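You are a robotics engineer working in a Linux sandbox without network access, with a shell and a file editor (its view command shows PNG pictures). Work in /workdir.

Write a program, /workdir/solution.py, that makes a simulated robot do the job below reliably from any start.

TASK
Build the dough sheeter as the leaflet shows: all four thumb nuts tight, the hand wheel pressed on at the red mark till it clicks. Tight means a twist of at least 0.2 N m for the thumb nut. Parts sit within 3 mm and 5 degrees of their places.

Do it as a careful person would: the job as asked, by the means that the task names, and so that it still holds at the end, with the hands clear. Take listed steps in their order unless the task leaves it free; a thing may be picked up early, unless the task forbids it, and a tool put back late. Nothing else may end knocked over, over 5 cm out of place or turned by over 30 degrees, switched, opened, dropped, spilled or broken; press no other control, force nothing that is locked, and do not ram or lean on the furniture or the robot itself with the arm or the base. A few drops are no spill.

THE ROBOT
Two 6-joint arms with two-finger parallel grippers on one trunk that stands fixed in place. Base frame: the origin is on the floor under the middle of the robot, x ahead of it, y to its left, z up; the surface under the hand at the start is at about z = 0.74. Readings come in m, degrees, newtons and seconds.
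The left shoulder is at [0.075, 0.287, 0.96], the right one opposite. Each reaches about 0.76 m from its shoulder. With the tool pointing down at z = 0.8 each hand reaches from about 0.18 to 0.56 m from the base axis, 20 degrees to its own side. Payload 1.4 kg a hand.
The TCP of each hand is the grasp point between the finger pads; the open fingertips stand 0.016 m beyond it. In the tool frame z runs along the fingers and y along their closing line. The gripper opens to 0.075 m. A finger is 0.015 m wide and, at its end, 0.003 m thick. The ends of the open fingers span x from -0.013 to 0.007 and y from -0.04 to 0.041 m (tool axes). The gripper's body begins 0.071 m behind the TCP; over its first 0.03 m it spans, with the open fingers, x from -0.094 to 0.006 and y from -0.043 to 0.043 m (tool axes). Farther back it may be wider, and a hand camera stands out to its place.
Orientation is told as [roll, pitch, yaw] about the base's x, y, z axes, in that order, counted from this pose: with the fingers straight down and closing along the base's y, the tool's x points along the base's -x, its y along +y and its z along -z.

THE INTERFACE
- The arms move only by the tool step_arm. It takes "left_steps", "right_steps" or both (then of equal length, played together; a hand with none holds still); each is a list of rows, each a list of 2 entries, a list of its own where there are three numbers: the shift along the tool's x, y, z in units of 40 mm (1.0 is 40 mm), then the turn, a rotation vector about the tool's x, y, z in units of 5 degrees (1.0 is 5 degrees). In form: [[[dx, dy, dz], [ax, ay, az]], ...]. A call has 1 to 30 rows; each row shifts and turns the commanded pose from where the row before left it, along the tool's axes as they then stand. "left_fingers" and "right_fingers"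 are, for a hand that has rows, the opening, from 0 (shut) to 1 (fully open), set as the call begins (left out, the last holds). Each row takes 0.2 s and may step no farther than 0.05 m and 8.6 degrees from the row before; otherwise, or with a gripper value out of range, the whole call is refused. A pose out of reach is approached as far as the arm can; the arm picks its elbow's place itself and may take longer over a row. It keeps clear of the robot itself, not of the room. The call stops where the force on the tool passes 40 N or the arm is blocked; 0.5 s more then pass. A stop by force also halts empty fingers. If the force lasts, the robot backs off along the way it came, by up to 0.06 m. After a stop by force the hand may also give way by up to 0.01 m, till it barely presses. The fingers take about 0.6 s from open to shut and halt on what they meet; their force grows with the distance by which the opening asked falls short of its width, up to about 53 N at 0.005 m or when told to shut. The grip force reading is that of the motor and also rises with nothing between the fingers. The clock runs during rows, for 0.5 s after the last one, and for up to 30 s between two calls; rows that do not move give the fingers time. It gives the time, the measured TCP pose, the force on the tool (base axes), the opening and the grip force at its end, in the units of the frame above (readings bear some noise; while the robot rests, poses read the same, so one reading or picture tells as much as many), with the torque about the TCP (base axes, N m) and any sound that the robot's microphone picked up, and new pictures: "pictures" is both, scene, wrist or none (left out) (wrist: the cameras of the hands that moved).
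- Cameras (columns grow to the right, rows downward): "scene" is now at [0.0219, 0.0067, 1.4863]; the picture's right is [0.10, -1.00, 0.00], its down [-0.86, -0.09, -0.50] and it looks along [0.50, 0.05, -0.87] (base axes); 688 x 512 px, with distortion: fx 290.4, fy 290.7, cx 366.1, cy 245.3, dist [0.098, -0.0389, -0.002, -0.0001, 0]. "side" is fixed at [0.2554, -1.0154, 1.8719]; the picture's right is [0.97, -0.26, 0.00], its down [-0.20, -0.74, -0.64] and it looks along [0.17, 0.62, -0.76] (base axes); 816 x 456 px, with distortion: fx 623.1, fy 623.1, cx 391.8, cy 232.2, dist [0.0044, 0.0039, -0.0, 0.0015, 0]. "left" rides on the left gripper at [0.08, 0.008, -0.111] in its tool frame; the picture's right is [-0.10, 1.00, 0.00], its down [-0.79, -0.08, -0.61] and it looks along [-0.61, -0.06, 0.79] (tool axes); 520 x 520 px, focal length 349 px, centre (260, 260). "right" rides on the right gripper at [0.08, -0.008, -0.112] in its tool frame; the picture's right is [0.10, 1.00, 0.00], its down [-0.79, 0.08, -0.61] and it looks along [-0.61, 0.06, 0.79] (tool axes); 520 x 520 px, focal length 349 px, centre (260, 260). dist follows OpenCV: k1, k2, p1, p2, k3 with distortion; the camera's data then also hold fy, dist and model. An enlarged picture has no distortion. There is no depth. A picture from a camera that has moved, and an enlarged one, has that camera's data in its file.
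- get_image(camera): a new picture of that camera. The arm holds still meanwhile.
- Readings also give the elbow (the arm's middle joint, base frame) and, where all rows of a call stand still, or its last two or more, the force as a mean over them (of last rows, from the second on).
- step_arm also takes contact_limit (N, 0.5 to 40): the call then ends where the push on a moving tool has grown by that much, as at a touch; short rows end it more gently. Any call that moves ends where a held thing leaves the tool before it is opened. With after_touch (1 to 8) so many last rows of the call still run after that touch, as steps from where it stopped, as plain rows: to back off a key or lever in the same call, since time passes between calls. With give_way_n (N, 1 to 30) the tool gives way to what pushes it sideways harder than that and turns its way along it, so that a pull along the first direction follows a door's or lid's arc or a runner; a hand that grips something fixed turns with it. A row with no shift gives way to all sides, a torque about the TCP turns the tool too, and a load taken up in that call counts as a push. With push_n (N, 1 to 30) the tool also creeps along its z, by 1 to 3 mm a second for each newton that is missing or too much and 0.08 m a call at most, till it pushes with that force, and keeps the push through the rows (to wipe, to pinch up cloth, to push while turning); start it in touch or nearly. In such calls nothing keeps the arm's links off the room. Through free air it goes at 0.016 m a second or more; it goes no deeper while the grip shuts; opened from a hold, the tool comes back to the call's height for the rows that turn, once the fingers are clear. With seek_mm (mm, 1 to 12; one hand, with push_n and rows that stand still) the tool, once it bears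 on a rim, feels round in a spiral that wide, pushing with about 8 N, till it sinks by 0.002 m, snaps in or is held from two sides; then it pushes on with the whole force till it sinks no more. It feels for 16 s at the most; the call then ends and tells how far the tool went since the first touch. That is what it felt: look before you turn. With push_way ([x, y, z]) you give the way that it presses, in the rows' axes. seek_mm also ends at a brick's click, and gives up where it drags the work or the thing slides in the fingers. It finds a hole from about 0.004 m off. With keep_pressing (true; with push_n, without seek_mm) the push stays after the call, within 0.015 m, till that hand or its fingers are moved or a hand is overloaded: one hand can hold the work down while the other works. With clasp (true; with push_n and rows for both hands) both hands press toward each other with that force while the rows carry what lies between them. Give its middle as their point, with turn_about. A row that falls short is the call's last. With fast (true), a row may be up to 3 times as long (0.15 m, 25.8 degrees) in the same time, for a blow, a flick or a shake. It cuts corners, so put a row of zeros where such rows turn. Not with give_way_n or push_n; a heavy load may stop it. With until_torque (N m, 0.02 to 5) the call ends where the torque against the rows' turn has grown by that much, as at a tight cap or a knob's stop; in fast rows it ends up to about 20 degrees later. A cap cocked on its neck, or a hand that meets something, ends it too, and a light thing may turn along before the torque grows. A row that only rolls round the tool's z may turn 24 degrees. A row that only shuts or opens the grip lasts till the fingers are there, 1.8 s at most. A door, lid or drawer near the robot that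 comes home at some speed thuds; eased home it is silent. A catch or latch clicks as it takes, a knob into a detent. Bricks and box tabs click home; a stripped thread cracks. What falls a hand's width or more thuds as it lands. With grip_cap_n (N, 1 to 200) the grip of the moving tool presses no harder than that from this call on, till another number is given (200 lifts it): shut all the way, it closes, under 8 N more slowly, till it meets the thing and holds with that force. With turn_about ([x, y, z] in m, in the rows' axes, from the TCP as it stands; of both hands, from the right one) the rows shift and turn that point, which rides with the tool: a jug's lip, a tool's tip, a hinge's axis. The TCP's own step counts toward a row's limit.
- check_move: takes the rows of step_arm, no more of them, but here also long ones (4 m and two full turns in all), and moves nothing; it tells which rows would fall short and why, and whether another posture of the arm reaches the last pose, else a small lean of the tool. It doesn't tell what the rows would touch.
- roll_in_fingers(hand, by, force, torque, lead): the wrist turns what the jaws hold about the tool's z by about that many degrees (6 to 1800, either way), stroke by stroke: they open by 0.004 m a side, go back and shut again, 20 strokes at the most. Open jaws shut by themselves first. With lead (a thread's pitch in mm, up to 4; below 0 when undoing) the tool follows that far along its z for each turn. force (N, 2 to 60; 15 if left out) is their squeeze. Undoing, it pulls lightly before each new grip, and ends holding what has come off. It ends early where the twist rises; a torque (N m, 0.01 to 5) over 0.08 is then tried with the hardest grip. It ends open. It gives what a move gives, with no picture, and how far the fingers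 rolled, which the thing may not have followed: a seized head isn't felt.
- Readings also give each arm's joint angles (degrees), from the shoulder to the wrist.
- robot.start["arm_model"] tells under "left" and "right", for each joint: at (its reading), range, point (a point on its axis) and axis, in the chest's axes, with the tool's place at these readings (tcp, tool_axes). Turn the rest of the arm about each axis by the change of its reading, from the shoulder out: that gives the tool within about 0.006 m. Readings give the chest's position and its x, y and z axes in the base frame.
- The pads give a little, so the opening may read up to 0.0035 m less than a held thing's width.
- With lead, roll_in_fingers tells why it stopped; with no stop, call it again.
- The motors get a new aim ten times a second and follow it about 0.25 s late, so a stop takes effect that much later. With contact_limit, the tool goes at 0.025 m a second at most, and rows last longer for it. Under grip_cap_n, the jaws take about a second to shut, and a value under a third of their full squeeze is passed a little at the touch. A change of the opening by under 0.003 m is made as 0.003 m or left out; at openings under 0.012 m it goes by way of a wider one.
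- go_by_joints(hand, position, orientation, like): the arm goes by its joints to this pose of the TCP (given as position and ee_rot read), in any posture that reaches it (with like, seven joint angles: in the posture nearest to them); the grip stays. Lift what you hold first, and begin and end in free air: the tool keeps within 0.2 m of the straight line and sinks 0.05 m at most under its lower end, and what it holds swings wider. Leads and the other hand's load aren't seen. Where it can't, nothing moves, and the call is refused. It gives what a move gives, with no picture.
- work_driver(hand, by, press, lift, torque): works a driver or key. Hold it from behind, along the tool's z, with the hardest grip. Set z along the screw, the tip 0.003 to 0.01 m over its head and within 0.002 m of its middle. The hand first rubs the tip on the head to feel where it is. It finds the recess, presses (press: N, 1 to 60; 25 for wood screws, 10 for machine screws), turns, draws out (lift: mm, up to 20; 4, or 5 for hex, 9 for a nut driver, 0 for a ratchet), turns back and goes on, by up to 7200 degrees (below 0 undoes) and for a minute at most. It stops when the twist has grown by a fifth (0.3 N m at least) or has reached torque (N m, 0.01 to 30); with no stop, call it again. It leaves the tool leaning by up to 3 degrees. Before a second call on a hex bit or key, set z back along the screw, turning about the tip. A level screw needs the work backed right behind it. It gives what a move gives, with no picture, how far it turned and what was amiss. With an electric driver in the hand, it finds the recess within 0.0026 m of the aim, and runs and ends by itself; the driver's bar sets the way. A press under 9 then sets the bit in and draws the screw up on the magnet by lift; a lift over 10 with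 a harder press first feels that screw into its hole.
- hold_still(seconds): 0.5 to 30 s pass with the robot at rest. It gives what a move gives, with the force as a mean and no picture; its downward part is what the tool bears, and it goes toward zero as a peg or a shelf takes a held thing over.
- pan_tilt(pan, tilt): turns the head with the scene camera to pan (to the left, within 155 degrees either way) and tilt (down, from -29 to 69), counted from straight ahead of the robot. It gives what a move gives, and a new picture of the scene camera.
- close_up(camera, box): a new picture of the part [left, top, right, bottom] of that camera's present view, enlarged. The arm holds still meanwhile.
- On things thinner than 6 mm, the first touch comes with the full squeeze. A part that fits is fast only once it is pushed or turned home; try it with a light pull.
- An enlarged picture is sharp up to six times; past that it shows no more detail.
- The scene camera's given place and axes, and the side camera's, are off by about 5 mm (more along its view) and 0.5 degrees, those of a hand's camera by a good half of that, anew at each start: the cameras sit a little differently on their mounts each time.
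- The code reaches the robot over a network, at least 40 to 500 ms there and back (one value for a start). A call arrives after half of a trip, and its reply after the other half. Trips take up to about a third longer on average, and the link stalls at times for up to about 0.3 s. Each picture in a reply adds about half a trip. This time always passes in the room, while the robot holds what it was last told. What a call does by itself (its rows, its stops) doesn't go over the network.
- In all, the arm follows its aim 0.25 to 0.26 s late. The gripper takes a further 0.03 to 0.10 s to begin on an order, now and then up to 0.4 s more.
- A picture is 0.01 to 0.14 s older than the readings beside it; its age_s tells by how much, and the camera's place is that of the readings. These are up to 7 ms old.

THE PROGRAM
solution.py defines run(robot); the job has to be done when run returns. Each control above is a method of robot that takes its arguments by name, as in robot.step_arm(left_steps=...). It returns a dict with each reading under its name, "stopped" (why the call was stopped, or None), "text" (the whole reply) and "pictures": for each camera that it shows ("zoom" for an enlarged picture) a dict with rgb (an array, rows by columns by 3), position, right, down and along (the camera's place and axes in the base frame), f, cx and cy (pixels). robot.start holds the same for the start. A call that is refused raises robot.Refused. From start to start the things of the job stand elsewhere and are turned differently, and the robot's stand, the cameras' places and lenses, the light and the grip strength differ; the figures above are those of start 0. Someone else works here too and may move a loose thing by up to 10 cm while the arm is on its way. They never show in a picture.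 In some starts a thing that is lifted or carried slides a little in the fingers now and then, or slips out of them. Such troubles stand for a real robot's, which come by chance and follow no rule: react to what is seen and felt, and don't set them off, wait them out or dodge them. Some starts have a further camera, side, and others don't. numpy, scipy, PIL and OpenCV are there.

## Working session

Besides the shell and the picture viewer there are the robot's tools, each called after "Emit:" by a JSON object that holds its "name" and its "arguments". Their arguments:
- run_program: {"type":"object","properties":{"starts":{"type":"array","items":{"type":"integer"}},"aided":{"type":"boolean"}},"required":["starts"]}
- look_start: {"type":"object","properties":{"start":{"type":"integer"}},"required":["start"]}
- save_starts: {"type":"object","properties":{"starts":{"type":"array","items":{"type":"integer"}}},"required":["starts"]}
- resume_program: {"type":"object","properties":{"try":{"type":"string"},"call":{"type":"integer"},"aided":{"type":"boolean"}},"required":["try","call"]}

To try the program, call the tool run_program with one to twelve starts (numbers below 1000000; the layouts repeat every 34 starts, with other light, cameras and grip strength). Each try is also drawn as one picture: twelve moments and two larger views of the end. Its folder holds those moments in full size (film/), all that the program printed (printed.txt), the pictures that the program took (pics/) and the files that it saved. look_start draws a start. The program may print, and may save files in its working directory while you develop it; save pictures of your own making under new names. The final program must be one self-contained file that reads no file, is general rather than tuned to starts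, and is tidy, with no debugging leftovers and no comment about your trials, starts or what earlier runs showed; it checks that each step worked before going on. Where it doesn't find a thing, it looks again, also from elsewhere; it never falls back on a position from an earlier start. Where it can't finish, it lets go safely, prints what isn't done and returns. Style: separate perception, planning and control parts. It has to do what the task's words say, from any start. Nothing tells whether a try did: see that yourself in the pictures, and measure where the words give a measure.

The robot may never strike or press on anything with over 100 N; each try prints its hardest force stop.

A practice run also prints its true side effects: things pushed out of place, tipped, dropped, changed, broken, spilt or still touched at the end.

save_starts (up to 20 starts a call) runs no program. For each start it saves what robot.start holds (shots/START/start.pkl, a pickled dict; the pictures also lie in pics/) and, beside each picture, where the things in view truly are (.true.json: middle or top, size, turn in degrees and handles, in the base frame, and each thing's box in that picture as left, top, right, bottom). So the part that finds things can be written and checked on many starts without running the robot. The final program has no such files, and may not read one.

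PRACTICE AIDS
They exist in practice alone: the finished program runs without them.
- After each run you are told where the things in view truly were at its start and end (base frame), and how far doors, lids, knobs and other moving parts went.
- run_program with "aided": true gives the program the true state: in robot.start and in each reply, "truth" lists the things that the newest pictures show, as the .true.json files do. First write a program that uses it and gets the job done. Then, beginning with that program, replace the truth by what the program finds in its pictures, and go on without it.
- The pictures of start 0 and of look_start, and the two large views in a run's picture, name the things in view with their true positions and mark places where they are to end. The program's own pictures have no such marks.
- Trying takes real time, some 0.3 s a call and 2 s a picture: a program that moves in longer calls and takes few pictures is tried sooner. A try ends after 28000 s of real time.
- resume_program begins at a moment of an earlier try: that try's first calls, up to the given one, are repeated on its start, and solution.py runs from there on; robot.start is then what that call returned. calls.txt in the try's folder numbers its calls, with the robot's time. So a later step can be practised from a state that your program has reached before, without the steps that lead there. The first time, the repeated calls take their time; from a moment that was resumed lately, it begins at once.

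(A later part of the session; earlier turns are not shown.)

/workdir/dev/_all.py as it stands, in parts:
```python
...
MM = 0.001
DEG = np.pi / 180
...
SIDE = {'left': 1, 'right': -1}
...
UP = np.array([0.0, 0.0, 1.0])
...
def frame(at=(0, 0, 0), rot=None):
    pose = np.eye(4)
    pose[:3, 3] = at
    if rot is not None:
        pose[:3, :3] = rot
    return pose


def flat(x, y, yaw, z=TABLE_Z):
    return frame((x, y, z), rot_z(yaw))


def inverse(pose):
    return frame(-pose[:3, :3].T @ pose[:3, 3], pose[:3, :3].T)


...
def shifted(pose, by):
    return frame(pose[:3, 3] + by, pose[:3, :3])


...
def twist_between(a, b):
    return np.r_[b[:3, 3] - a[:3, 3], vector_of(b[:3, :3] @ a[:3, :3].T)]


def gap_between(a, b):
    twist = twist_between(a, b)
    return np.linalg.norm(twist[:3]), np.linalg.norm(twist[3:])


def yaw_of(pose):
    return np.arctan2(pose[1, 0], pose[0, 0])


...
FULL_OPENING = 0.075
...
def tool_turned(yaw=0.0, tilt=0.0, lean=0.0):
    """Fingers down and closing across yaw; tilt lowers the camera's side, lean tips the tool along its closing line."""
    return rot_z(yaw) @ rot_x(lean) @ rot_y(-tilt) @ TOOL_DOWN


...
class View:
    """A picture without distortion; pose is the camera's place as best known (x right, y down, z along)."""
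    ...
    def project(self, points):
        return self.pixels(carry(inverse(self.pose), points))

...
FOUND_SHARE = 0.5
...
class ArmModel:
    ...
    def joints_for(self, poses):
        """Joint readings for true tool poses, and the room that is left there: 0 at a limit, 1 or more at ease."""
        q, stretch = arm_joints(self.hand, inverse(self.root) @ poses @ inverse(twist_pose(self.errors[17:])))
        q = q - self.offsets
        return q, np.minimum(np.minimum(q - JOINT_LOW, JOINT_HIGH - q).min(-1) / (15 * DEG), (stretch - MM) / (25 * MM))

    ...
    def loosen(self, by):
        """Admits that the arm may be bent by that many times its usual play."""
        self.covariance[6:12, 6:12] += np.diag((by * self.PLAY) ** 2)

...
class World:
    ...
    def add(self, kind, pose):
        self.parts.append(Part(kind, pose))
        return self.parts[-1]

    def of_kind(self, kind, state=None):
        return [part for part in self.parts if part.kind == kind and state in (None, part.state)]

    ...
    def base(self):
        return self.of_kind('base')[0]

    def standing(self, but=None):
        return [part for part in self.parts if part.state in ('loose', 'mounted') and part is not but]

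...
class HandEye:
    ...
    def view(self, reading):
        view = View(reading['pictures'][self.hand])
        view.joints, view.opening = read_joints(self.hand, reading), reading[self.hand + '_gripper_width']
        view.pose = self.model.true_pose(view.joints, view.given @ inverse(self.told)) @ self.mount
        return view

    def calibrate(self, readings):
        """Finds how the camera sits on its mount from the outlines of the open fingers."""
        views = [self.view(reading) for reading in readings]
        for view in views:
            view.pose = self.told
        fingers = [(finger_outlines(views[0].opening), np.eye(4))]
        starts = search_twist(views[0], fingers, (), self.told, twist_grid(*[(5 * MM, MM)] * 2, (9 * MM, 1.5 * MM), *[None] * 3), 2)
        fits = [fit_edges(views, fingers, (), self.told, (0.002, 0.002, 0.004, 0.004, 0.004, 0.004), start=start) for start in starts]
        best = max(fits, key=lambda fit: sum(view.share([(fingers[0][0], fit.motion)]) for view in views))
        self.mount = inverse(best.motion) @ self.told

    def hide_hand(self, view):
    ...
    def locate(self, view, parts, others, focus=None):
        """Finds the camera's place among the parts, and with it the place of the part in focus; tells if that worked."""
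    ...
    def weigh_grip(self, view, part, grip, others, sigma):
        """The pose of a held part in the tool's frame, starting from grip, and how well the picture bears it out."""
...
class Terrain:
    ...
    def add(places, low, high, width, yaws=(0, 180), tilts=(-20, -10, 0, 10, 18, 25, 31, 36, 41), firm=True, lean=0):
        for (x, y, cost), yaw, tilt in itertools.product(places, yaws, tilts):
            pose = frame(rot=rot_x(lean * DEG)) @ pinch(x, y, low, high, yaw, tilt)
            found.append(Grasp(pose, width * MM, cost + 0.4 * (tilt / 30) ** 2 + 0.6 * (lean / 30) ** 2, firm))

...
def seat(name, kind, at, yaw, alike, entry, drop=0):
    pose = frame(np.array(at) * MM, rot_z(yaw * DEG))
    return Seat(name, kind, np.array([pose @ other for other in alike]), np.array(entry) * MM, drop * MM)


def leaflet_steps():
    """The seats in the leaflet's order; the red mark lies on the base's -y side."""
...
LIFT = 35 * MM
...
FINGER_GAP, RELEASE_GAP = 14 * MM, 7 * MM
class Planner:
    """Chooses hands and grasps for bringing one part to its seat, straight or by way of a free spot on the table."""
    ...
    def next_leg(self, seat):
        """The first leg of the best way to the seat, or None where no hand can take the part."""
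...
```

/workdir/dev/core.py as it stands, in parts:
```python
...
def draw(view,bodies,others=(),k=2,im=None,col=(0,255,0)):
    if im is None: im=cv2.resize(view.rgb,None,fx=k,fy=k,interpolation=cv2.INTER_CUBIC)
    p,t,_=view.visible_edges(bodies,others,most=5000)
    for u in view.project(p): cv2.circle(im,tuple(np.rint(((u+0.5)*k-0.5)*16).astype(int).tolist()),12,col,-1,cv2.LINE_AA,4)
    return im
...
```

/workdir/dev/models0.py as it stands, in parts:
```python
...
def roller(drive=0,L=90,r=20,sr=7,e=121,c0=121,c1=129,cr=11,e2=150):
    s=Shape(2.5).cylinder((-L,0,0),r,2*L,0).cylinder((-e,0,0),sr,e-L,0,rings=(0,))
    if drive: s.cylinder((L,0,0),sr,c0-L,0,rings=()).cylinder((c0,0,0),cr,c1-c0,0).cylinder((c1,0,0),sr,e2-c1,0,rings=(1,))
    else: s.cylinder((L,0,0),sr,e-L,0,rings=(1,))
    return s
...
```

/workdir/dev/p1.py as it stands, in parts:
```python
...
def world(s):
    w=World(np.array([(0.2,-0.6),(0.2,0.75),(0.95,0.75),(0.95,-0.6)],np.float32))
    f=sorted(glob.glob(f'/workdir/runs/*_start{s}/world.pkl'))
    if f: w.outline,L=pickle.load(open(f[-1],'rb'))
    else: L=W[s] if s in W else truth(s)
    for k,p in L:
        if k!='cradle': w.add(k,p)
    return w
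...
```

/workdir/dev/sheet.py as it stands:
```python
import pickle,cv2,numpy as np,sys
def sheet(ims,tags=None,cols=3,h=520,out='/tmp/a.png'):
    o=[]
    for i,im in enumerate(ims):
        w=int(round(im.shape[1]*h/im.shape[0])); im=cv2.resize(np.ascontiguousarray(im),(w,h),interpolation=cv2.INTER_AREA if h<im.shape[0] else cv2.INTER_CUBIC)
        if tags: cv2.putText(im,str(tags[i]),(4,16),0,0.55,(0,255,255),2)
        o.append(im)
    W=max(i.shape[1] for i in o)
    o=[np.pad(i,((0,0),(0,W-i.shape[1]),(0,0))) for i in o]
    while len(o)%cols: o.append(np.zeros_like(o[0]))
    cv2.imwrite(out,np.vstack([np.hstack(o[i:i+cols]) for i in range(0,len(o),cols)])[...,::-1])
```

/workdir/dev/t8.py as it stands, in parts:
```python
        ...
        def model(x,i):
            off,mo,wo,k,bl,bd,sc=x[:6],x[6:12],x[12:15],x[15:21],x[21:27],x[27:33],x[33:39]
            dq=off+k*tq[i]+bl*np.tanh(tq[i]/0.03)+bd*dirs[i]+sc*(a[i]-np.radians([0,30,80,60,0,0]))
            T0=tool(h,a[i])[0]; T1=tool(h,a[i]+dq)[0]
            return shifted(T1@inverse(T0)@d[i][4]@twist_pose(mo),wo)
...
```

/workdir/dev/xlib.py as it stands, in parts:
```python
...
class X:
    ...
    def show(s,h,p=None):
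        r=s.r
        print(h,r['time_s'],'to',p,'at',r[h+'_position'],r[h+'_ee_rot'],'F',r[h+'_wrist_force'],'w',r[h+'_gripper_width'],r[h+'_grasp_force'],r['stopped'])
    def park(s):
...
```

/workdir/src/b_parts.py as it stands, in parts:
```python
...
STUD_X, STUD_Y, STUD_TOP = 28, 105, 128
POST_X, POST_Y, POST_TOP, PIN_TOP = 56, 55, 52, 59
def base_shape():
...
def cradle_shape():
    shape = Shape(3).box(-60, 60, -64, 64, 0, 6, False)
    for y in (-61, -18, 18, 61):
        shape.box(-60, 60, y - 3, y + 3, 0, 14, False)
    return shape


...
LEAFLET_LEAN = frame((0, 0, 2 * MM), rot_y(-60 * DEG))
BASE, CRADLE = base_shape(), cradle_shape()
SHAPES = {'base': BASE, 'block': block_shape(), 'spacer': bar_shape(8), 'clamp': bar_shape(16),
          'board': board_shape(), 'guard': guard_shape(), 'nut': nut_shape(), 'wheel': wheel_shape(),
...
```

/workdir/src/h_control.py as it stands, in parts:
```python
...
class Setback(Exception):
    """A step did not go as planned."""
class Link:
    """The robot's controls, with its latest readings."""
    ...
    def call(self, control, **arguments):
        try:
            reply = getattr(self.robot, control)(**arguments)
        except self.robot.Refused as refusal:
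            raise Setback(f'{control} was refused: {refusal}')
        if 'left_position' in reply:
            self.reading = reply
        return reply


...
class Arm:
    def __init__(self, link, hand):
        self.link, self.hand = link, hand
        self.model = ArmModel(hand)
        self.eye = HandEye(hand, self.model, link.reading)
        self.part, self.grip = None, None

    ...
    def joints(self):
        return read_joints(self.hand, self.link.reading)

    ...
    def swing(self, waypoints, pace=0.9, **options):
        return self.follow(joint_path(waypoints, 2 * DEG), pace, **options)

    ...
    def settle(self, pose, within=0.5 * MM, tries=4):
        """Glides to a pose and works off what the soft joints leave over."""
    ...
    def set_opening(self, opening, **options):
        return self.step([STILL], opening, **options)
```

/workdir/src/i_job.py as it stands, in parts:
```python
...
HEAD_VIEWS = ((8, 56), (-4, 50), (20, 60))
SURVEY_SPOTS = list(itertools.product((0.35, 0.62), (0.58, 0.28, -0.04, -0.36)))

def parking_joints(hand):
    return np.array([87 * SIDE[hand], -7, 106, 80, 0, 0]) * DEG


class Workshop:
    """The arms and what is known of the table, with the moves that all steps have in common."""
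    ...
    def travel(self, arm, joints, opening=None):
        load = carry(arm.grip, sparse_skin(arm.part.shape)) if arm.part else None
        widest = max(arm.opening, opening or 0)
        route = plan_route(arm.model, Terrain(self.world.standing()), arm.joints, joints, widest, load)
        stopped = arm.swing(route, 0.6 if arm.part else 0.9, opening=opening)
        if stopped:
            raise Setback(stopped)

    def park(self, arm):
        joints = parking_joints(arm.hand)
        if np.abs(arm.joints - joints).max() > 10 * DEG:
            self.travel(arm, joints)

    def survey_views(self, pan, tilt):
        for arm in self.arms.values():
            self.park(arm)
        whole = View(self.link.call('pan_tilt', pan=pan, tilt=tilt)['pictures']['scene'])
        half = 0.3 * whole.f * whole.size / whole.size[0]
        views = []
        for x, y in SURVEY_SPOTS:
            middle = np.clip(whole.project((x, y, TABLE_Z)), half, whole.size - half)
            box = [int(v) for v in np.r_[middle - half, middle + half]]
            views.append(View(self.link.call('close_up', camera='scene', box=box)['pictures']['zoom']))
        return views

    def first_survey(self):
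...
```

```bash
cd /workdir/src; cat >> i_job.py <<'E'

    def add_cradle(self):
        rollers = self.world.of_kind('plain') + self.world.of_kind('drive')
        if len(rollers) == 2:
            self.world.add('cradle', flat(*np.mean([roller.at[:2] for roller in rollers], 0), yaw_of(rollers[1].pose)))

    def picture(self, arm):
        reply = self.link.call('get_image', camera=arm.hand)
        return dict(self.link.reading, pictures=reply['pictures'])

    def look(self, arm, focus=None, reading=None, slip=SMALL_SLIP):
        """Takes a picture with a hand's camera and learns from it; the view tells how well each part was borne out."""
        view = arm.eye.view(reading or self.picture(arm))
        arm.eye.hide_hand(view)
        view.shares, held = {}, []
        if arm.part:
            share, grip = arm.eye.weigh_grip(view, arm.part, arm.grip, (), slip)
            if share > GRIP_SHARE:
                arm.grip = grip
            held = [(arm.part.shape, view.pose @ inverse(arm.eye.mount) @ arm.grip)]
        view.located = arm.eye.locate(view, self.world.standing(), held, focus)
        if arm.part:
            view.shares[arm.part] = share
        return view

    def calibrate(self, arm):
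        """Looks at the table from several postures, to learn the errors of the arm and of its camera's mount."""
        side, readings = SIDE[arm.hand], []
        for x, y, z, yaw, tilt in ((0.40, 0.30, 0.96, -10, 8), (0.44, 0.16, 0.96, -70, 15), (0.46, 0.36, 0.94, 55, 20)):
            pose = frame((x, side * y + 0.08 * (side < 0), z), tool_turned(side * yaw * DEG, tilt * DEG))
            self.travel(arm, arm.model.joints_for(pose)[0], FULL_OPENING)
            readings.append(self.picture(arm))
        arm.eye.calibrate(readings)
        for reading in readings:
            arm.model.travel(np.ones(6))
            self.look(arm, reading=reading)
        arm.calibrated = True

    def use(self, hand):
        """The arm of that side, ready for work, with the other one out of its way."""
        for other in self.arms.values():
            if other.hand != hand:
                self.park(other)
        if not self.arms[hand].calibrated:
            self.calibrate(self.arms[hand])
        return self.arms[hand]

    def hover(self, arm, pose, heights, opening=None):
        """Brings the tool over a pose, at the first of the heights that the arm reaches with some room."""
        q, room = arm.model.joints_for(np.array([shifted(pose, height * UP) for height in heights]))
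        self.travel(arm, q[np.argmax(np.minimum(room, 0.3))], opening)

    def lift(self, arm, heights=(0.05, 0.035, 0.025, 0.015), pace=0.3):
        poses = np.array([shifted(arm.pose, height * UP) for height in heights])
        stopped = arm.glide(poses[np.argmax(np.minimum(arm.model.joints_for(poses)[1], 0.1))], pace)
        if stopped:
            raise Setback(stopped)

    def take(self, arm, part, leg):
        """Grips the part as planned and lifts it; gives False where it has to be planned anew."""
        planned, grasp = part.pose, inverse(part.pose) @ leg.lying @ leg.grasp.pose
        opening = min(leg.grasp.width + FINGER_GAP, FULL_OPENING)
        self.hover(arm, part.pose @ grasp, (0.07, 0.05, LIFT), opening)
        for height in (0.016, None):
            if self.look(arm, part).shares.get(part, 0) < FOUND_SHARE:
                raise Setback('not there')
            shift, turn = gap_between(planned, part.pose)
            if shift > 6 * MM or turn > 6 * DEG:
                return False
            if height:
                arm.glide(shifted(part.pose @ grasp, height * UP))
        arm.glide(part.pose @ grasp, 0.2)
        arm.settle(part.pose @ grasp, 0.7 * MM, 2)
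        arm.set_opening(0)
        if not -4.5 * MM < arm.opening - leg.grasp.width < 2 * MM:
            raise Setback('the grip closed on something else')
        arm.part, arm.grip, part.state = part, inverse(arm.pose) @ part.pose, 'held'
        arm.grip[1, 3] = inverse(grasp)[1, 3]
        self.lift(arm)
        arm.model.loosen(1.5)
        if self.look(arm, slip=LARGE_SLIP).shares[part] < GRIP_SHARE:
            raise Setback('not in the hand')
        return True

    def let_go(self, arm, pose, state, gap=RELEASE_GAP):
        part = arm.part
        arm.set_opening(arm.opening + gap + 1.5 * MM)
        arm.part, part.pose, part.state = None, pose, state
        arm.model.loosen(1.5)

    def align(self, arm, pose, within=0.6 * MM, tries=4):
        """Brings the held part to a pose, by sight."""
        for k in range(tries):
            view = self.look(arm)
            if view.shares[arm.part] < GRIP_SHARE:
                raise Setback('not in the hand')
            shift, turn = gap_between(arm.pose @ arm.grip, pose)
            if shift < 1.3 * within and turn < within / 0.06:
                return
            arm.settle(pose @ inverse(arm.grip), within)

    def put_down(self, arm, spot):
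        part = arm.part
        self.hover(arm, spot @ inverse(arm.grip), (LIFT, 0.025))
        self.look(arm)
        arm.glide(shifted(spot, 6 * MM * UP) @ inverse(arm.grip))
        self.look(arm)
        arm.glide(spot @ inverse(arm.grip), 0.1)
        at = arm.pose @ arm.grip
        self.let_go(arm, flat(*at[:2, 3], yaw_of(at)), 'loose', FINGER_GAP)
        self.lift(arm)

    def lower_onto(self, arm, seat, leg):
        """Lowers the held part onto its studs or pins, or into its notches."""
        part, goal = arm.part, leg.goal
        meets = {'board': PIN_TOP - POST_TOP, 'plain': 15, 'drive': 15}.get(part.kind, STUD_TOP - seat.poses[0][2, 3] / MM) * MM

        def at_height(height):
            return shifted(goal, height * UP)

        def height():
            return (arm.pose @ arm.grip)[2, 3] - goal[2, 3]

        self.travel(arm, arm.model.joints_for(shifted(goal, seat.entry) @ inverse(arm.grip))[0])
        if seat.entry[2] > meets + 0.02:
            self.look(arm)
            arm.glide(at_height(meets + 8 * MM) @ inverse(arm.grip))
        self.align(arm, at_height(meets + 3 * MM))
        stops = [h for h in (meets - 9 * MM, meets - 30 * MM, meets - 60 * MM) if h > leg.drop + 4 * MM] + [leg.drop]
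        for stop in stops:
            stopped = arm.glide(at_height(stop) @ inverse(arm.grip), 0.15, contact_limit=15)
            self.look(arm)
            if stopped or height() > stop + 3 * MM:
                raise Setback('stuck')
        self.let_go(arm, goal, 'mounted')
        self.lift(arm)
        self.look(arm)

    def mount(self, seat):
        for _ in range(6):
            legs = [(Planner(self.world, self.models, part).next_leg(seat), part) for part in self.world.of_kind(seat.kind, 'loose')]
            leg, part = min(legs, key=lambda pair: pair[0].cost if pair[0] else np.inf)
            if leg is None:
                raise Setback('no way')
            arm = self.use(leg.hand)
            if not self.take(arm, part, leg):
                continue
            if not leg.final:
                self.put_down(arm, leg.goal)
                continue
            return self.lower_onto(arm, seat, leg)
E
python - <<'E'
s=open('/workdir/src/i_job.py').read()
s=s.replace("SURVEY_SPOTS =","""GRIP_SHARE = 0.4
SMALL_SLIP = (MM, 0.4 * MM, MM, 0.5 * DEG, 1 * DEG, 0.5 * DEG)
LARGE_SLIP = (3 * MM, MM, 3 * MM, 3 * DEG, 4 * DEG, 3 * DEG)
SURVEY_SPOTS =""")
open('/workdir/src/i_job.py','w').write(s)
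s=open('/workdir/src/h_control.py').read()
s=s.replace("self.part, self.grip = None, None","self.part, self.grip, self.calibrated = None, None, False")
open('/workdir/src/h_control.py','w').write(s)
s=open('/workdir/src/b_parts.py').read()
s=s.replace("BASE, CRADLE = base_shape(), cradle_shape()\nSHAPES = {'base': BASE,","SHAPES = {'base': base_shape(), 'cradle': cradle_shape(),")
open('/workdir/src/b_parts.py','w').write(s)
E
cat > ../dev/harness.py <<'E'
import os
os.environ['OMP_NUM_THREADS']=os.environ['OPENBLAS_NUM_THREADS']='1'
from core import *
import core, traceback
cv2.setNumThreads(1)
LOG=open('log.txt','a',buffering=1); N=dict(calls=0,looks=0)
def log(*a): print(*a,file=LOG)
def f(v,k=1,n=1): return '['+' '.join('%.*f'%(n,x*k) for x in np.ravel(v))+']'
def tw(t): return f(t[:3],1e3)+f(t[3:],1/DEG)
_call=Link.call
def call(self,control,**a):
    try: r=_call(self,control,**a)
    except Setback as e: log('REFUSED',e); raise
    N['calls']+=1
    if control not in('get_image','close_up','pan_tilt'):
        h=a.get('hand') or ('right' if 'right_steps' in a else 'left'); o={k:(round(v,3) if isinstance(v,float) else v) for k,v in a.items() if 'steps' not in k and v is not None}
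        log('  #%d %.0fs %s %s n%d'%(N['calls'],r['time_s'],h[0],control[:4],len(a.get(h+'_steps',()))),f(r[h+'_position'],1e3),f(r[h+'_ee_rot']),'F',f(r[h+'_wrist_force'],1,0),'T',f(r[h+'_torque'],1,2),'w%.1f g%.0f'%(r[h+'_gripper_width']*1e3,r[h+'_grasp_force']),o or '',r['stopped'] or '',
            {k:v for k,v in r.items() if not k.startswith(('left','right','chest','head')) and k not in('stopped','text','time_s','pictures')} or '')
        open('texts.txt','a').write('#%d %s\n'%(N['calls'],r['text']))
    return r
Link.call=call
_glide=Arm.glide
def glide(self,pose,*a,**k):
    t0=twist_between(self.pose,pose); r=_glide(self,pose,*a,**k); log('     glide',tw(t0),'left',tw(twist_between(self.pose,pose))); return r
Arm.glide=glide
_look=Workshop.look
def look(self,arm,focus=None,*a,**k):
    p0=arm.pose; g0=arm.grip; f0=focus.pose if focus else None
    v=_look(self,arm,focus,*a,**k); N['looks']+=1
    s='  look%d %s ok%d tool%s'%(N['looks'],arm.hand[0],v.located,tw(twist_between(p0,arm.pose)))
    if arm.part: s+=' grip%.2f%s'%(v.shares[arm.part],tw(twist_between(g0,arm.grip)))
    if focus: s+=' focus%.2f%s'%(v.shares.get(focus,-1),tw(twist_between(f0,focus.pose)))
    log(s,'low:',' '.join('%s%.2f'%(p.kind[:3],x) for p,x in v.shares.items() if x<0.5))
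    B=[p.body for p in self.world.standing()]; H=[(arm.part.shape,v.pose@inverse(arm.eye.mount)@arm.grip)] if arm.part else []
    im=draw(v,B,H); im=draw(v,H,(),im=im,col=(255,0,255)) if H else im
    os.makedirs('ov',exist_ok=True); cv2.imwrite('ov/%03d.jpg'%N['looks'],im[...,::-1])
    return v
Workshop.look=look
def traced(name):
    fn=getattr(Workshop,name)
    def g(self,*a,**k):
        log(name.upper(),*[x.hand if isinstance(x,Arm) else x.kind+f(x.at,1e3,0) if isinstance(x,Part) else x.name if isinstance(x,Seat) else 'cost%.1f drop%.0f final%d grasp%s'%(x.cost,x.drop*1e3,x.final,f(x.grasp.pose[:3,3],1e3,0)+f(x.grasp.pose[:3,2],1,2)) if isinstance(x,Leg) else '' for x in a])
        try: return fn(self,*a,**k)
        except Setback as e: log('SETBACK in',name,e); raise
    setattr(Workshop,name,g)
for n in ('take','put_down','lower_onto','mount','calibrate','drag','screw_on','press_on','recover','find_again','resurvey'):
    if hasattr(Workshop,n): traced(n)
def save(w,tag):
    st=dict(outline=w.world.outline,parts=[(p.kind,p.pose,p.state) for p in w.world.parts],N=dict(N),
        arms={h:(a.model.errors,a.model.covariance,a.eye.told,a.eye.mount,a.calibrated,w.world.parts.index(a.part) if a.part else None,a.grip) for h,a in w.arms.items()})
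    pickle.dump(st,open('ck_%s.pkl'%tag,'wb')); log('CHECKPOINT',tag,'call',N['calls'])
def load(robot,path):
    st=pickle.load(open(path,'rb')); N.update(st['N'])
    s0=pickle.load(open('/workdir/shots/0/start.pkl','rb'))
    class R0: start=s0
    w=Workshop(R0); w.link.robot=robot
    w.link.reading=robot.start if 'left_position' in robot.start else None
    if w.link.reading is None: w.link.call('hold_still',seconds=0.5)
    w.world.outline=st['outline']
    for k,p,s in st['parts']: w.world.add(k,p).state=s
    for h,a in w.arms.items():
        a.model.errors,a.model.covariance,a.eye.told,a.eye.mount,a.calibrated,i,a.grip=st['arms'][h]; a.part=None if i is None else w.world.parts[i]
    return w
def snap(w,name,at=None,half=0.16):
    whole=View(w.link.call('get_image',camera='scene')['pictures']['scene']); at=w.world.base.at+[0,0,.05] if at is None else at
    hf=half*whole.f/0.8*whole.size/whole.size[0]*1.3; m=whole.project(at)
    z=w.link.call('close_up',camera='scene',box=[int(v) for v in np.r_[m-hf,m+hf]])['pictures']['zoom']; cv2.imwrite(name+'.jpg',z['rgb'][...,::-1])
E
cat > ../dev/ov.py <<'E'
import sys,cv2,glob
from sheet import sheet
d=sorted(glob.glob('/workdir/runs/'+sys.argv[1]+'*'))[-1]; a=sys.argv[2:]
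ims=[cv2.imread(f'{d}/ov/{int(k):03d}.jpg')[:800,120:920,::-1] if k.isdigit() else cv2.imread(f'{d}/{k}')[...,::-1] for k in a]
sheet(ims,a,min(len(a),3) if len(a)!=4 else 2,{1:800,2:700,4:560}.get(len(a),480))
E
cat > ../solution.py <<'E'
import sys
sys.path.insert(0,'/workdir/dev')
from harness import *
def run(robot):
    w=Workshop(robot)
    for a in w.arms.values():
        q=a.joints.copy(); q[1]-=12*DEG; q[3]=min(q[3]+12*DEG,85*DEG)
        a.swing([a.joints,q,parking_joints(a.hand)])
    S=w.first_survey(); w.add_cradle()
    pickle.dump((w.world.outline,[(p.kind,p.pose) for p in w.world.parts]),open('world.pkl','wb'))
    try:
        for i,st in enumerate(leaflet_steps()[:5]):
            save(w,i); w.mount(st)
        save(w,i+1)
    except Setback as e: print('setback',e)
E
```

```text
(no output)
```

Emit:
{"name": "run_program", "arguments": {"starts": [12]}}

```text
start 12: the program ran to its end; ended at 61 s after 26 calls; force stops 0; side effects: none; picture: runs/008_start12/film.png
truly, at the start (base frame, m): sheeter base middle [0.44, 0.113, 0.804], turned -81.0 degrees; bearing block middle [0.282, 0.014, 0.758], turned -3.0 degrees; bearing block middle [0.302, -0.1, 0.758], turned -4.0 degrees; bearing block middle [0.287, -0.303, 0.758], turned 13.0 degrees; bearing block middle [0.387, -0.234, 0.758], turned -88.0 degrees; gap spacer middle [0.403, -0.101, 0.744], turned -83.0 degrees; clamp bar middle [0.37, -0.314, 0.748], turned -54.0 degrees; dough board middle [0.593, 0.223, 0.749], turned -90.0 degrees; gap spacer middle [0.381, -0.168, 0.744], turned -113.0 degrees; clamp bar middle [0.5, -0.295, 0.748], turned 83.0 degrees; dough board middle [0.6, 0.025, 0.749], turned -90.0 degrees; plain roller middle [0.468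, 0.447, 0.766], turned -88.0 degrees; drive roller middle [0.486, 0.37, 0.766], turned -88.0 degrees; roller guard middle [0.567, 0.597, 0.754], turned 9.0 degrees; thumb nut middle [0.278, 0.351, 0.747], turned 107.0 degrees; thumb nut middle [0.287, 0.264, 0.747], turned 62.0 degrees
truly, at the end (base frame, m): sheeter base middle [0.44, 0.113, 0.804], turned -81.0 degrees; bearing block middle [0.282, 0.014, 0.758], turned -3.0 degrees; bearing block middle [0.376, 0.026, 0.77], turned 36.0 degrees; bearing block middle [0.287, -0.303, 0.758], turned 13.0 degrees; bearing block middle [0.387, -0.234, 0.758], turned -88.0 degrees; gap spacer middle [0.403, -0.101, 0.744], turned -83.0 degrees; clamp bar middle [0.37, -0.314, 0.748], turned -54.0 degrees; dough board middle [0.593, 0.223, 0.749], turned -90.0 degrees; gap spacer middle [0.381, -0.168, 0.744], turned -113.0 degrees; clamp bar middle [0.5, -0.295, 0.748], turned 83.0 degrees; dough board middle [0.6, 0.025, 0.749], turned -90.0 degrees; plain roller middle [0.468, 0.447, 0.766], turned -88.0 degrees; drive roller middle [0.486, 0.37, 0.766], turned -88.0 degrees; roller guard middle [0.567, 0.597, 0.754], turned 9.0 degrees; thumb nut middle [0.278, 0.351, 0.747], turned 107.0 degrees; thumb nut middle [0.287, 0.264, 0.747], turned 62.0 degrees
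setback stopped in row 14 (left hand): the held thing left the tool; the commanded pose is now the measured one
```

```bash
cd /workdir; cat runs/008_start12/log.txt | cut -c1-200; tail -25 runs/008_start12/texts.txt | cut -c1-300; tail -3 runs/008_start12/calls.txt | cut -c1-200; cd dev; python ov.py 008 4 5 6
```

```text
  #1 4s l step n19 [70.1 498.6 1002.9] [-0.1 -0.7 87.1] F [0 -0 -1] T [0.04 -0.02 0.01] w74.9 g0   
  #2 9s r step n19 [71.1 -500.1 1001.5] [-0.1 -1.3 -86.8] F [-1 -0 0] T [0.00 0.00 -0.02] w74.9 g0   
CHECKPOINT 0 call 11
MOUNT lower bearing block away from the red mark
CALIBRATE left
  #12 30s l step n18 [399.9 300.5 959.8] [0.1 -8.2 -9.9] F [-1 0 -1] T [0.00 -0.02 0.01] w74.9 g0 {'left_fingers': 1.0}  
  #14 33s l step n12 [439.6 161.0 958.8] [-0.1 -14.9 -69.8] F [-1 0 -1] T [-0.01 0.00 0.01] w74.9 g0 {'left_fingers': 1.0}  
  #16 39s l step n22 [461.6 359.7 938.5] [-0.1 -19.8 54.3] F [1 -0 1] T [0.04 0.00 0.00] w74.9 g0 {'left_fingers': 1.0}  
  look1 l ok1 tool[-3.9 5.3 -2.3][0.0 2.2 1.4] low: 
  look2 l ok1 tool[0.2 0.1 0.5][0.1 0.1 0.1] low: blo0.28 blo0.42
  look3 l ok1 tool[1.6 -3.1 -0.3][-0.3 -0.2 -0.3] low: 
TAKE left block[300 -96 740] cost1.6 drop23 final1 grasp[-14 -0 38][-0.31 0.00 -0.95]
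  #18 48s l step n28 [301.2 -125.0 851.7] [1.1 -20.6 -94.7] F [0 1 1] T [0.01 0.00 -0.03] w38.0 g0 {'left_fingers': 0.507}  
  look4 l ok1 tool[0.4 0.3 -0.8][0.3 -0.1 0.1] focus0.90[-0.1 0.5 -0.0][0.0 -0.0 -0.3] low: 
  #20 51s l step n7 [297.9 -128.5 798.9] [1.2 -21.6 -95.8] F [1 -2 -0] T [0.02 -0.01 0.00] w38.0 g0   
     glide [-3.8 -1.1 -52.5][-0.8 0.1 -1.1] left [-0.9 1.4 0.4][0.2 0.1 -0.1]
  look5 l ok1 tool[0.3 -0.2 -0.2][0.2 -0.0 0.1] focus0.85[-0.1 -0.1 0.0][-0.0 -0.0 0.3] low: cla0.44
  #22 54s l step n4 [296.4 -127.1 783.7] [1.1 -21.6 -95.8] F [-0 2 1] T [0.03 -0.03 0.02] w38.0 g0   
     glide [-1.2 1.5 -15.5][0.1 0.1 0.1] left [0.1 -0.2 -0.3][0.0 0.1 0.2]
  #23 55s l step n1 [296.3 -127.8 783.2] [1.1 -21.6 -95.8] F [-0 1 0] T [-0.03 -0.03 0.00] w23.7 g58 {'left_fingers': 0.0}  
  #24 57s l step n7 [296.8 -126.9 831.2] [0.9 -21.3 -95.7] F [0 -0 -2] T [-0.02 0.04 -0.03] w23.7 g58   
     glide [0.0 0.0 50.0][0.0 0.0 0.0] left [-0.1 -0.1 2.0][-0.3 -0.1 -0.0]
  look6 l ok1 tool[-0.6 0.2 -0.1][0.2 0.0 0.0] grip0.85[0.5 -0.7 0.3][-0.0 -0.1 -0.8] low: 
LOWER_ONTO left lower bearing block away from the red mark cost1.6 drop23 final1 grasp[-14 -0 38][-0.31 0.00 -0.95]
  #26 61s l step n29 [396.5 34.5 906.4] [-0.6 -18.8 -48.1] F [-0 1 -1] T [0.01 0.01 -0.02] w0.0 g45  stopped in row 14 (left hand): the held thing left the tool; the commanded pose is now the measured
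SETBACK in lower_onto stopped in row 14 (left hand): the held thing left the tool; the commanded pose is now the measured one
SETBACK in mount stopped in row 14 (left hand): the held thing left the tool; the commanded pose is now the measured one
chest axes: [[1.0, 0.0, 0.0], [0.0, 1.0, 0.0], [0.0, 0.0, 1.0]]
head pan, tilt: [7.9, 56.0]
#26 time_s: 61.1
left_position: [0.3965, 0.0345, 0.9064]
left_ee_rot: [-0.6, -18.8, -48.1]
left_wrist_force: [-0.3, 1.4, -0.9]
left_torque: [0.01, 0.01, -0.02]
left_gripper_width: 0.0
left_grasp_force: 44.8
left_joint angles: [37.8, 28.4, 0.0, 85.4, 47.8, 86.1, -9.8]
left_elbow: [0.1749, 0.211, 1.1919]
right_position: [0.0711, -0.4996, 1.0014]
right_ee_rot: [-0.1, -1.3, -86.8]
right_wrist_force: [0.2, -0.1, -0.4]
right_torque: [-0.02, 0.0, -0.04]
right_gripper_width: 0.0749
right_grasp_force: 0.0
right_joint angles: [-86.7, -7.2, 0.0, 106.2, 79.7, 90.1, 0.1]
right_elbow: [0.059, -0.287, 1.2218]
left joints allow a turn about the tool's z of: [110.0, -130.0]
chest position: [-0.0002, -0.0001, 0.9601]
chest axes: [[1.0, 0.0, 0.0], [0.0, 1.0, 0.0], [0.0, 0.0, 1.0]]
head pan, tilt: [7.9, 56.0]
heard: thud
stopped in row 14 (left hand): the held thing left the tool; the commanded pose is now the measured one
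24 56.9 s step_arm
25 57.2 s get_image
26 61.1 s step_arm
```

View /tmp/a.png

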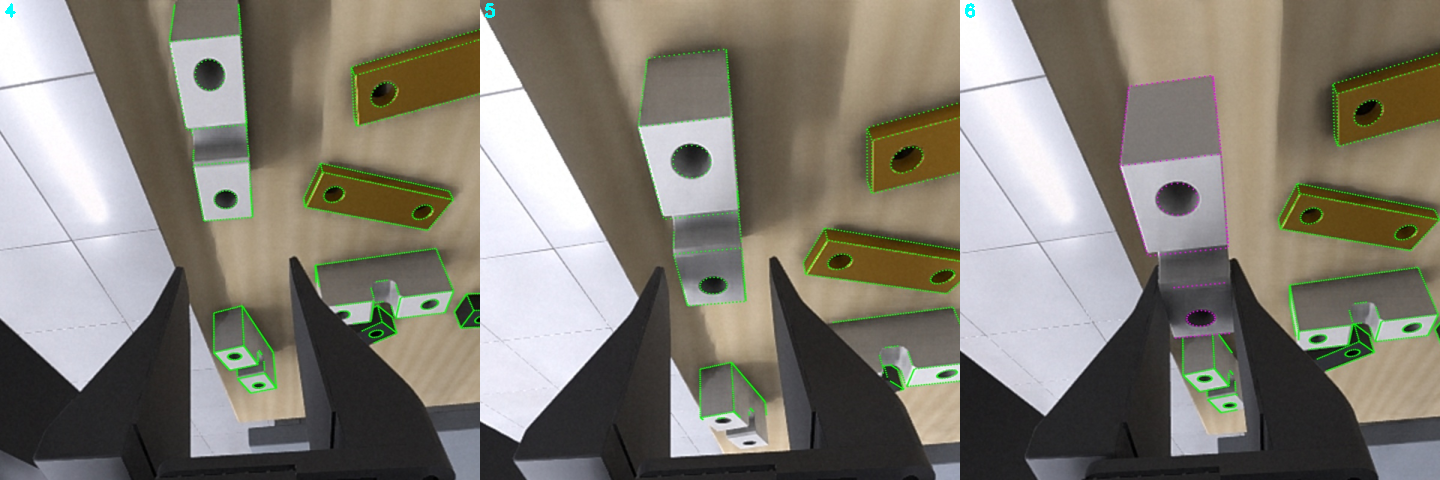

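```bash
cd /workdir; ls runs/008_start12/film; cd dev; python - <<'E'
from core import *
fs=sorted(glob.glob('/workdir/runs/008_start12/film/*'))
ims=[cv2.imread(f)[...,::-1] for f in fs[-3:]]; print([i.shape for i in ims]); sheet(ims,None,3,420)
E
```

```text
00_0s.png
01_9s.png
02_9s.png
03_11s.png
04_30s.png
05_39s.png
06_39s.png
07_48s.png
08_53s.png
09_61s.png
10_61s.png
11_61s.png
[(400, 640, 3), (400, 640, 3), (400, 640, 3)]
```

View /tmp/a.png

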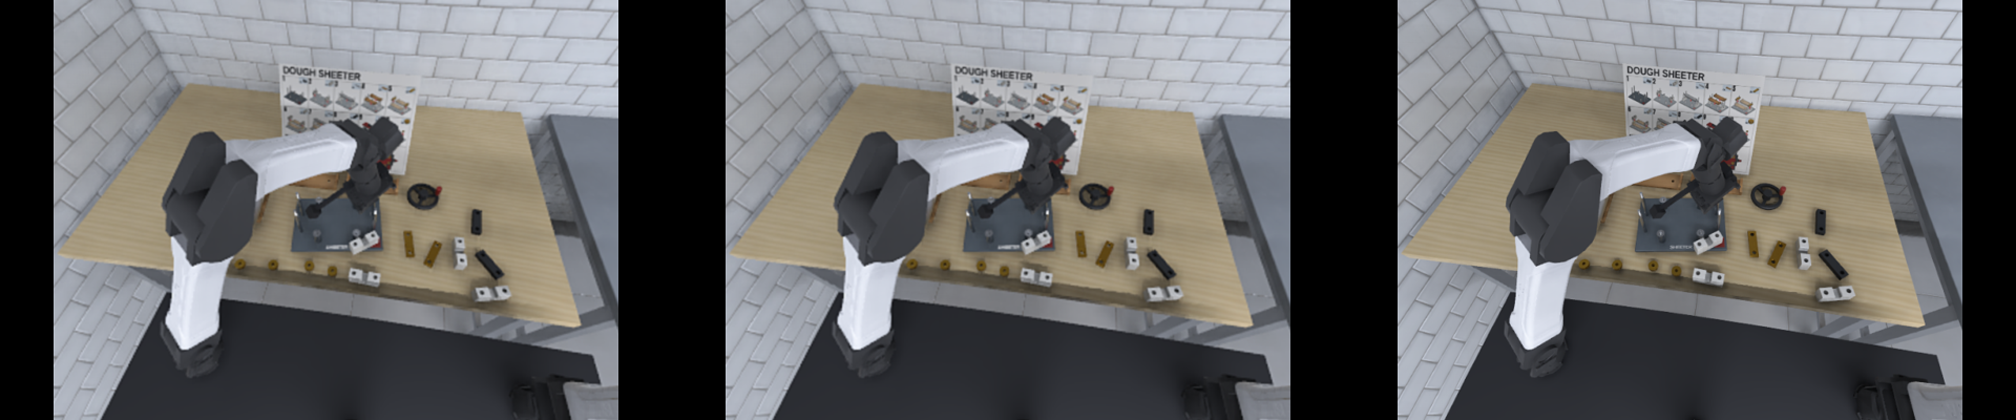

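Emit:
{"name": "run_program", "arguments": {"starts": [1,11]}}

```text
start 1: the program ran to its end; ended at 52 s after 20 calls; force stops 0; side effects: none; picture: runs/009_start1/film.png
truly, at the start (base frame, m): sheeter base middle [0.45, 0.12, 0.804], turned -90.0 degrees; bearing block middle [0.31, -0.035, 0.758], turned -28.0 degrees; bearing block middle [0.428, -0.349, 0.758], turned 9.0 degrees; bearing block middle [0.348, -0.217, 0.758], turned 101.0 degrees; bearing block middle [0.484, -0.049, 0.758], turned -85.0 degrees; gap spacer middle [0.479, -0.109, 0.744], turned -71.0 degrees; clamp bar middle [0.463, -0.195, 0.748], turned -64.0 degrees; dough board middle [0.604, 0.2, 0.749], turned -98.0 degrees; gap spacer middle [0.526, -0.323, 0.744], turned -53.0 degrees; clamp bar middle [0.354, -0.342, 0.748], turned 61.0 degrees; dough board middle [0.602, -0.063, 0.749], turned -86.0 degrees; plain roller middle [0.475, 0.441, 0.766], turned -88.0 degrees; drive roller middle [0.492, 0.364, 0.766], turned -88.0 degrees; roller guard middle [0.498, 0.59, 0.754], turned 156.0 degrees; thumb nut middle [0.328, 0.288, 0.747], turned -71.0 degrees; thumb nut middle [0.32, 0.095, 0.747], turned 163.0 degrees
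truly, at the end (base frame, m): sheeter base middle [0.45, 0.12, 0.804], turned -90.0 degrees; bearing block middle [0.31, -0.035, 0.758], turned -28.0 degrees; bearing block middle [0.428, -0.349, 0.758], turned 9.0 degrees; bearing block middle [0.348, -0.217, 0.758], turned 101.0 degrees; bearing block middle [0.484, -0.049, 0.758], turned -85.0 degrees; gap spacer middle [0.479, -0.109, 0.744], turned -71.0 degrees; clamp bar middle [0.463, -0.195, 0.748], turned -64.0 degrees; dough board middle [0.604, 0.2, 0.749], turned -98.0 degrees; gap spacer middle [0.526, -0.323, 0.744], turned -53.0 degrees; clamp bar middle [0.354, -0.342, 0.748], turned 61.0 degrees; dough board middle [0.602, -0.063, 0.749], turned -86.0 degrees; plain roller middle [0.475, 0.441, 0.766], turned -88.0 degrees; drive roller middle [0.492, 0.364, 0.766], turned -88.0 degrees; roller guard middle [0.498, 0.59, 0.754], turned 156.0 degrees; thumb nut middle [0.328, 0.288, 0.747], turned -71.0 degrees; thumb nut middle [0.32, 0.095, 0.747], turned 163.0 degrees
setback not there

start 11: the program ran to its end; ended at 154 s after 89 calls; force stops 0; side effects: sh idler is still touched; picture: runs/009_start11/film.png
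truly, at the start (base frame, m): sheeter base middle [0.398, 0.169, 0.804], turned -94.0 degrees; bearing block middle [0.357, -0.041, 0.758], turned -142.0 degrees; bearing block middle [0.273, -0.241, 0.758], turned -122.0 degrees; bearing block middle [0.333, -0.136, 0.758], turned -79.0 degrees; bearing block middle [0.275, -0.335, 0.758], turned 142.0 degrees; gap spacer middle [0.382, -0.228, 0.744], turned 96.0 degrees; clamp bar middle [0.528, -0.347, 0.748], turned 144.0 degrees; dough board middle [0.55, 0.235, 0.749], turned -90.0 degrees; gap spacer middle [0.434, -0.112, 0.744], turned -92.0 degrees; clamp bar middle [0.396, -0.338, 0.748], turned -21.0 degrees; dough board middle [0.55, 0.025, 0.749], turned -90.0 degrees; plain roller middle [0.383, 0.447, 0.766], turned -85.0 degrees; drive roller middle [0.404, 0.371, 0.766], turned -85.0 degrees; roller guard middle [0.451, 0.597, 0.754], turned -150.0 degrees; thumb nut middle [0.229, 0.336, 0.747], turned 165.0 degrees; thumb nut middle [0.265, 0.2, 0.747], turned -74.0 degrees
truly, at the end (base frame, m): sheeter base middle [0.398, 0.169, 0.804], turned -94.0 degrees; bearing block middle [0.405, 0.274, 0.77], turned -94.0 degrees; bearing block middle [0.273, -0.241, 0.758], turned -122.0 degrees; bearing block middle [0.39, 0.065, 0.77], turned -95.0 degrees; bearing block middle [0.275, -0.335, 0.758], turned 142.0 degrees; gap spacer middle [0.382, -0.228, 0.744], turned 96.0 degrees; clamp bar middle [0.528, -0.347, 0.748], turned 144.0 degrees; dough board middle [0.55, 0.235, 0.749], turned -90.0 degrees; gap spacer middle [0.434, -0.112, 0.744], turned -92.0 degrees; clamp bar middle [0.396, -0.338, 0.748], turned -21.0 degrees; dough board middle [0.55, 0.025, 0.749], turned -90.0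 degrees; plain roller middle [0.398, 0.168, 0.795], turned 175.0 degrees; drive roller middle [0.404, 0.371, 0.766], turned -85.0 degrees; roller guard middle [0.451, 0.597, 0.754], turned -150.0 degrees; thumb nut middle [0.229, 0.336, 0.747], turned 165.0 degrees; thumb nut middle [0.265, 0.2, 0.747], turned -74.0 degrees
setback not in the hand
```

```bash
cd /workdir; tail -6 runs/009_start1/log.txt | cut -c1-170; grep -A100 'LOWER_ONTO' runs/009_start11/log.txt | sed 's/T \[[^]]*\]//' | head -34 | cut -c1-150; echo ...; tail -22 runs/009_start11/log.txt | sed 's/T \[[^]]*\]//'| cut -c1-150
```

```text
TAKE left block[323 -38 740] cost1.6 drop23 final1 grasp[-14 -0 38][-0.31 0.00 -0.95]
  #18 52s l step n30 [300.6 -59.0 864.1] [3.9 -19.7 -118.9] F [0 -0 1] T [-0.03 0.02 0.03] w38.0 g0 {'left_fingers': 0.507}  
  #19 52s l step n1 [303.1 -62.5 852.6] [3.8 -19.7 -118.9] F [-2 1 1] T [0.00 0.00 0.02] w38.0 g0 {'left_fingers': 0.507}  
  look4 l ok1 tool[3.3 2.7 -0.4][0.6 -0.4 0.4] focus0.48[0.0 0.0 0.0][0.0 0.0 0.0] low: blo0.48
SETBACK in take not there
SETBACK in mount not there
LOWER_ONTO left lower bearing block away from the red mark cost1.6 drop23 final1 grasp[-14 -0 38][-0.31 0.00 -0.95]
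  #26 66s l step n21 [421.3 272.1 916.7] [0.2 -19.2 -4.3] F [1 -1 -1]  w23.6 g55   
  look7 l ok1 tool[0.2 0.3 0.5][0.0 -0.1 0.0] grip0.83[0.0 -0.1 -0.1][0.0 -0.2 -0.1] low: 
  #28 68s l step n1 [420.6 272.3 909.8] [0.1 -19.0 -3.9] F [-1 -0 -1]  w23.6 g54   
     glide [-0.2 0.2 -7.2][0.1 0.2 0.2] left [0.4 0.0 -0.3][0.2 -0.0 -0.2]
  look8 l ok1 tool[-0.1 0.0 0.2][-0.0 -0.0 -0.0] grip0.82[0.0 -0.0 0.0][0.0 0.0 -0.0] low: 
  #30 70s l step n5 [421.5 272.4 897.3] [0.5 -19.1 -4.1] F [-0 -0 -1]  w23.6 g54 {'contact_limit': 15}  
     glide [0.5 0.0 -12.4][0.3 -0.1 -0.2] left [-0.4 -0.1 0.1][-0.1 0.1 -0.1]
  look9 l ok1 tool[0.2 0.2 0.1][-0.0 -0.0 0.0] grip0.83[0.0 -0.0 -0.0][0.1 0.0 -0.0] low: 
  #32 73s l step n6 [421.1 271.8 876.6] [0.5 -19.1 -4.2] F [1 1 0]  w23.6 g55 {'contact_limit': 15}  
     glide [-0.7 -0.3 -21.1][-0.0 0.1 -0.1] left [-0.3 0.2 -0.4][-0.0 0.1 -0.0]
  look10 l ok1 tool[0.2 0.2 -0.1][-0.0 -0.0 0.0] grip0.81[0.0 -0.0 -0.1][0.0 -0.0 -0.0] low: 
  #34 76s l step n8 [420.7 272.6 846.0] [0.5 -19.0 -4.4] F [-0 0 0]  w23.6 g55 {'contact_limit': 15}  
     glide [-0.4 0.1 -30.4][0.0 0.1 -0.0] left [-0.1 -0.8 0.2][0.0 0.0 0.2]
  look11 l ok1 tool[-0.0 -0.0 -0.1][-0.0 0.0 -0.0] grip0.70[0.1 -0.0 -0.1][0.0 0.0 0.0] low: 
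  #36 79s l step n8 [420.9 272.1 811.3] [0.5 -18.9 -4.4] F [1 -1 -0]  w23.6 g55 {'contact_limit': 15}  
     glide [0.0 -0.7 -34.8][0.1 -0.0 0.2] left [-0.3 -0.3 -0.1][0.1 -0.1 0.2]
  look12 l ok1 tool[0.1 0.1 -0.2][0.0 -0.0 0.0] grip0.66[-0.0 0.0 -0.3][0.1 -0.1 -0.0] low: 
  #38 80s l step n1 [421.2 271.8 811.4] [0.4 -18.9 -4.1] F [-1 0 -1]  w32.6 g0 {'left_fingers': 0.428}  
  #39 83s l step n7 [421.0 272.1 859.6] [0.4 -18.8 -4.0] F [0 -0 -0]  w32.6 g0   
     glide [0.0 0.0 50.0][0.0 0.0 0.0] left [0.4 -0.2 1.9][-0.0 -0.1 -0.1]
  look13 l ok1 tool[-0.0 -0.3 -0.2][-0.0 0.0 -0.1] low: 
CHECKPOINT 1 call 40
MOUNT lower bearing block at the red mark
TAKE left block[342 -122 740] cost1.6 drop23 final1 grasp[14 0 38][0.31 0.00 -0.95]
  #41 88s l step n17 [340.9 -139.5 850.9] [-0.9 -19.2 11.0] F [-1 1 -1]  w37.6 g0 {'left_fingers': 0.507}  
  look14 l ok1 tool[-1.2 -1.1 0.1][-0.2 0.1 -0.2] focus0.86[0.3 0.0 0.0][0.0 -0.0 -0.0] low: 
  #43 90s l step n7 [344.4 -140.1 795.7] [-1.1 -19.2 11.6] F [-1 0 1]  w37.6 g0   
     glide [3.1 1.0 -55.6][-0.2 0.0 0.4] left [-0.6 1.2 -0.4][0.0 0.1 -0.1]
  look15 l ok1 tool[-0.3 -0.3 -0.1][-0.0 -0.0 -0.0] focus0.80[0.1 0.2 -0.0][-0.0 -0.0 0.2] low: 
  #45 92s l step n5 [344.1 -137.7 777.3] [-0.9 -19.1 11.6] F [-1 2 1]  w37.6 g0   
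     glide [-0.2 1.7 -16.3][0.0 0.1 0.1] left [0.1 -0.8 2.1][-0.1 -0.1 0.0]
  #46 94s l step n1 [344.8 -137.9 778.0] [-1.2 -19.1 11.8] F [2 -1 0]  w37.6 g0   
     glide [0.1 -0.8 2.1][-0.1 -0.1 0.0] left [-0.6 -0.6 1.4][0.1 0.0 -0.1]
...
  #77 135s l step n1 [379.5 449.5 771.2] [1.1 -0.9 5.0] F [0 0 0]  w39.4 g54 {'left_fingers': 0.0}  
  #78 137s l step n7 [381.0 450.1 818.6] [1.2 -1.2 5.0] F [0 1 -4]  w39.4 g55   
     glide [0.0 0.0 50.0][0.0 0.0 0.0] left [-1.3 -0.6 2.7][-0.1 0.3 -0.0]
  look27 l ok1 tool[-0.2 -0.2 -0.2][-0.1 0.0 -0.1] grip0.77[-0.0 -0.1 0.0][-0.0 0.6 0.2] low: blo0.32
LOWER_ONTO left plain roller cost2.3 drop0 final1 grasp[-1 0 7][0.00 0.00 -1.00]
  #80 144s l step n30 [391.3 168.9 913.4] [-8.6 -1.1 -93.8] F [-1 0 -4]  w39.4 g54   
  #81 145s l step n2 [399.3 165.0 892.4] [-8.7 -1.1 -93.8] F [0 1 -5]  w39.4 g55   
  look28 l ok1 tool[1.2 -0.5 -0.6][-0.2 -0.2 0.1] grip0.85[0.0 0.0 0.1][-0.0 -0.1 -0.0] low: 
  #83 149s l step n10 [397.0 169.1 808.6] [-9.1 -0.7 -94.2] F [-1 -1 -1]  w39.4 g54   
     glide [-1.9 3.5 -85.2][0.9 0.4 -0.4] left [0.6 -1.1 -1.7][0.5 -0.1 0.0]
  look29 l ok1 tool[0.5 -1.3 -0.1][-0.0 -0.2 -0.1] grip0.81[0.0 0.0 0.2][-0.0 -0.3 -0.1] low: 
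  #85 150s l step n1 [395.8 168.3 803.8] [-9.6 -0.4 -94.5] F [-2 1 2]  w39.4 g55   
     glide [0.2 0.2 -6.4][0.8 0.1 -0.1] left [1.3 0.9 -1.7][0.5 -0.4 0.2]
  #86 151s l step n1 [396.7 169.1 802.4] [-9.8 0.1 -94.9] F [-1 0 2]  w39.4 g55   
     glide [1.3 0.9 -1.7][0.5 -0.4 0.2] left [0.4 0.1 -0.3][-0.0 -0.6 0.6]
  #87 152s l step n1 [396.9 169.0 800.6] [-9.2 0.3 -95.0] F [1 0 1]  w39.4 g55   
     glide [0.4 0.1 -0.3][-0.0 -0.6 0.6] left [0.3 0.1 1.5][-0.2 0.0 0.8]
  #88 153s l step n1 [397.8 169.9 800.9] [-9.1 0.2 -94.5] F [-2 1 -3]  w39.4 g55   
     glide [0.3 0.1 1.5][-0.2 0.0 0.8] left [-0.6 -0.8 1.2][-0.1 0.1 0.3]
  look30 l ok1 tool[-0.3 -0.5 -0.4][-0.0 0.1 -0.2] grip0.39[0.0 0.0 0.0][0.0 0.0 0.0] low: pla0.39
SETBACK in lower_onto not in the hand
SETBACK in mount not in the hand
```

```bash
cd /workdir/dev; cp ../runs/009_start1/ov/004.jpg ../runs/009_start11/ov/099.jpg; python ov.py 009_start11 99 12 27 28 29 30
```

```text
(no output)
```

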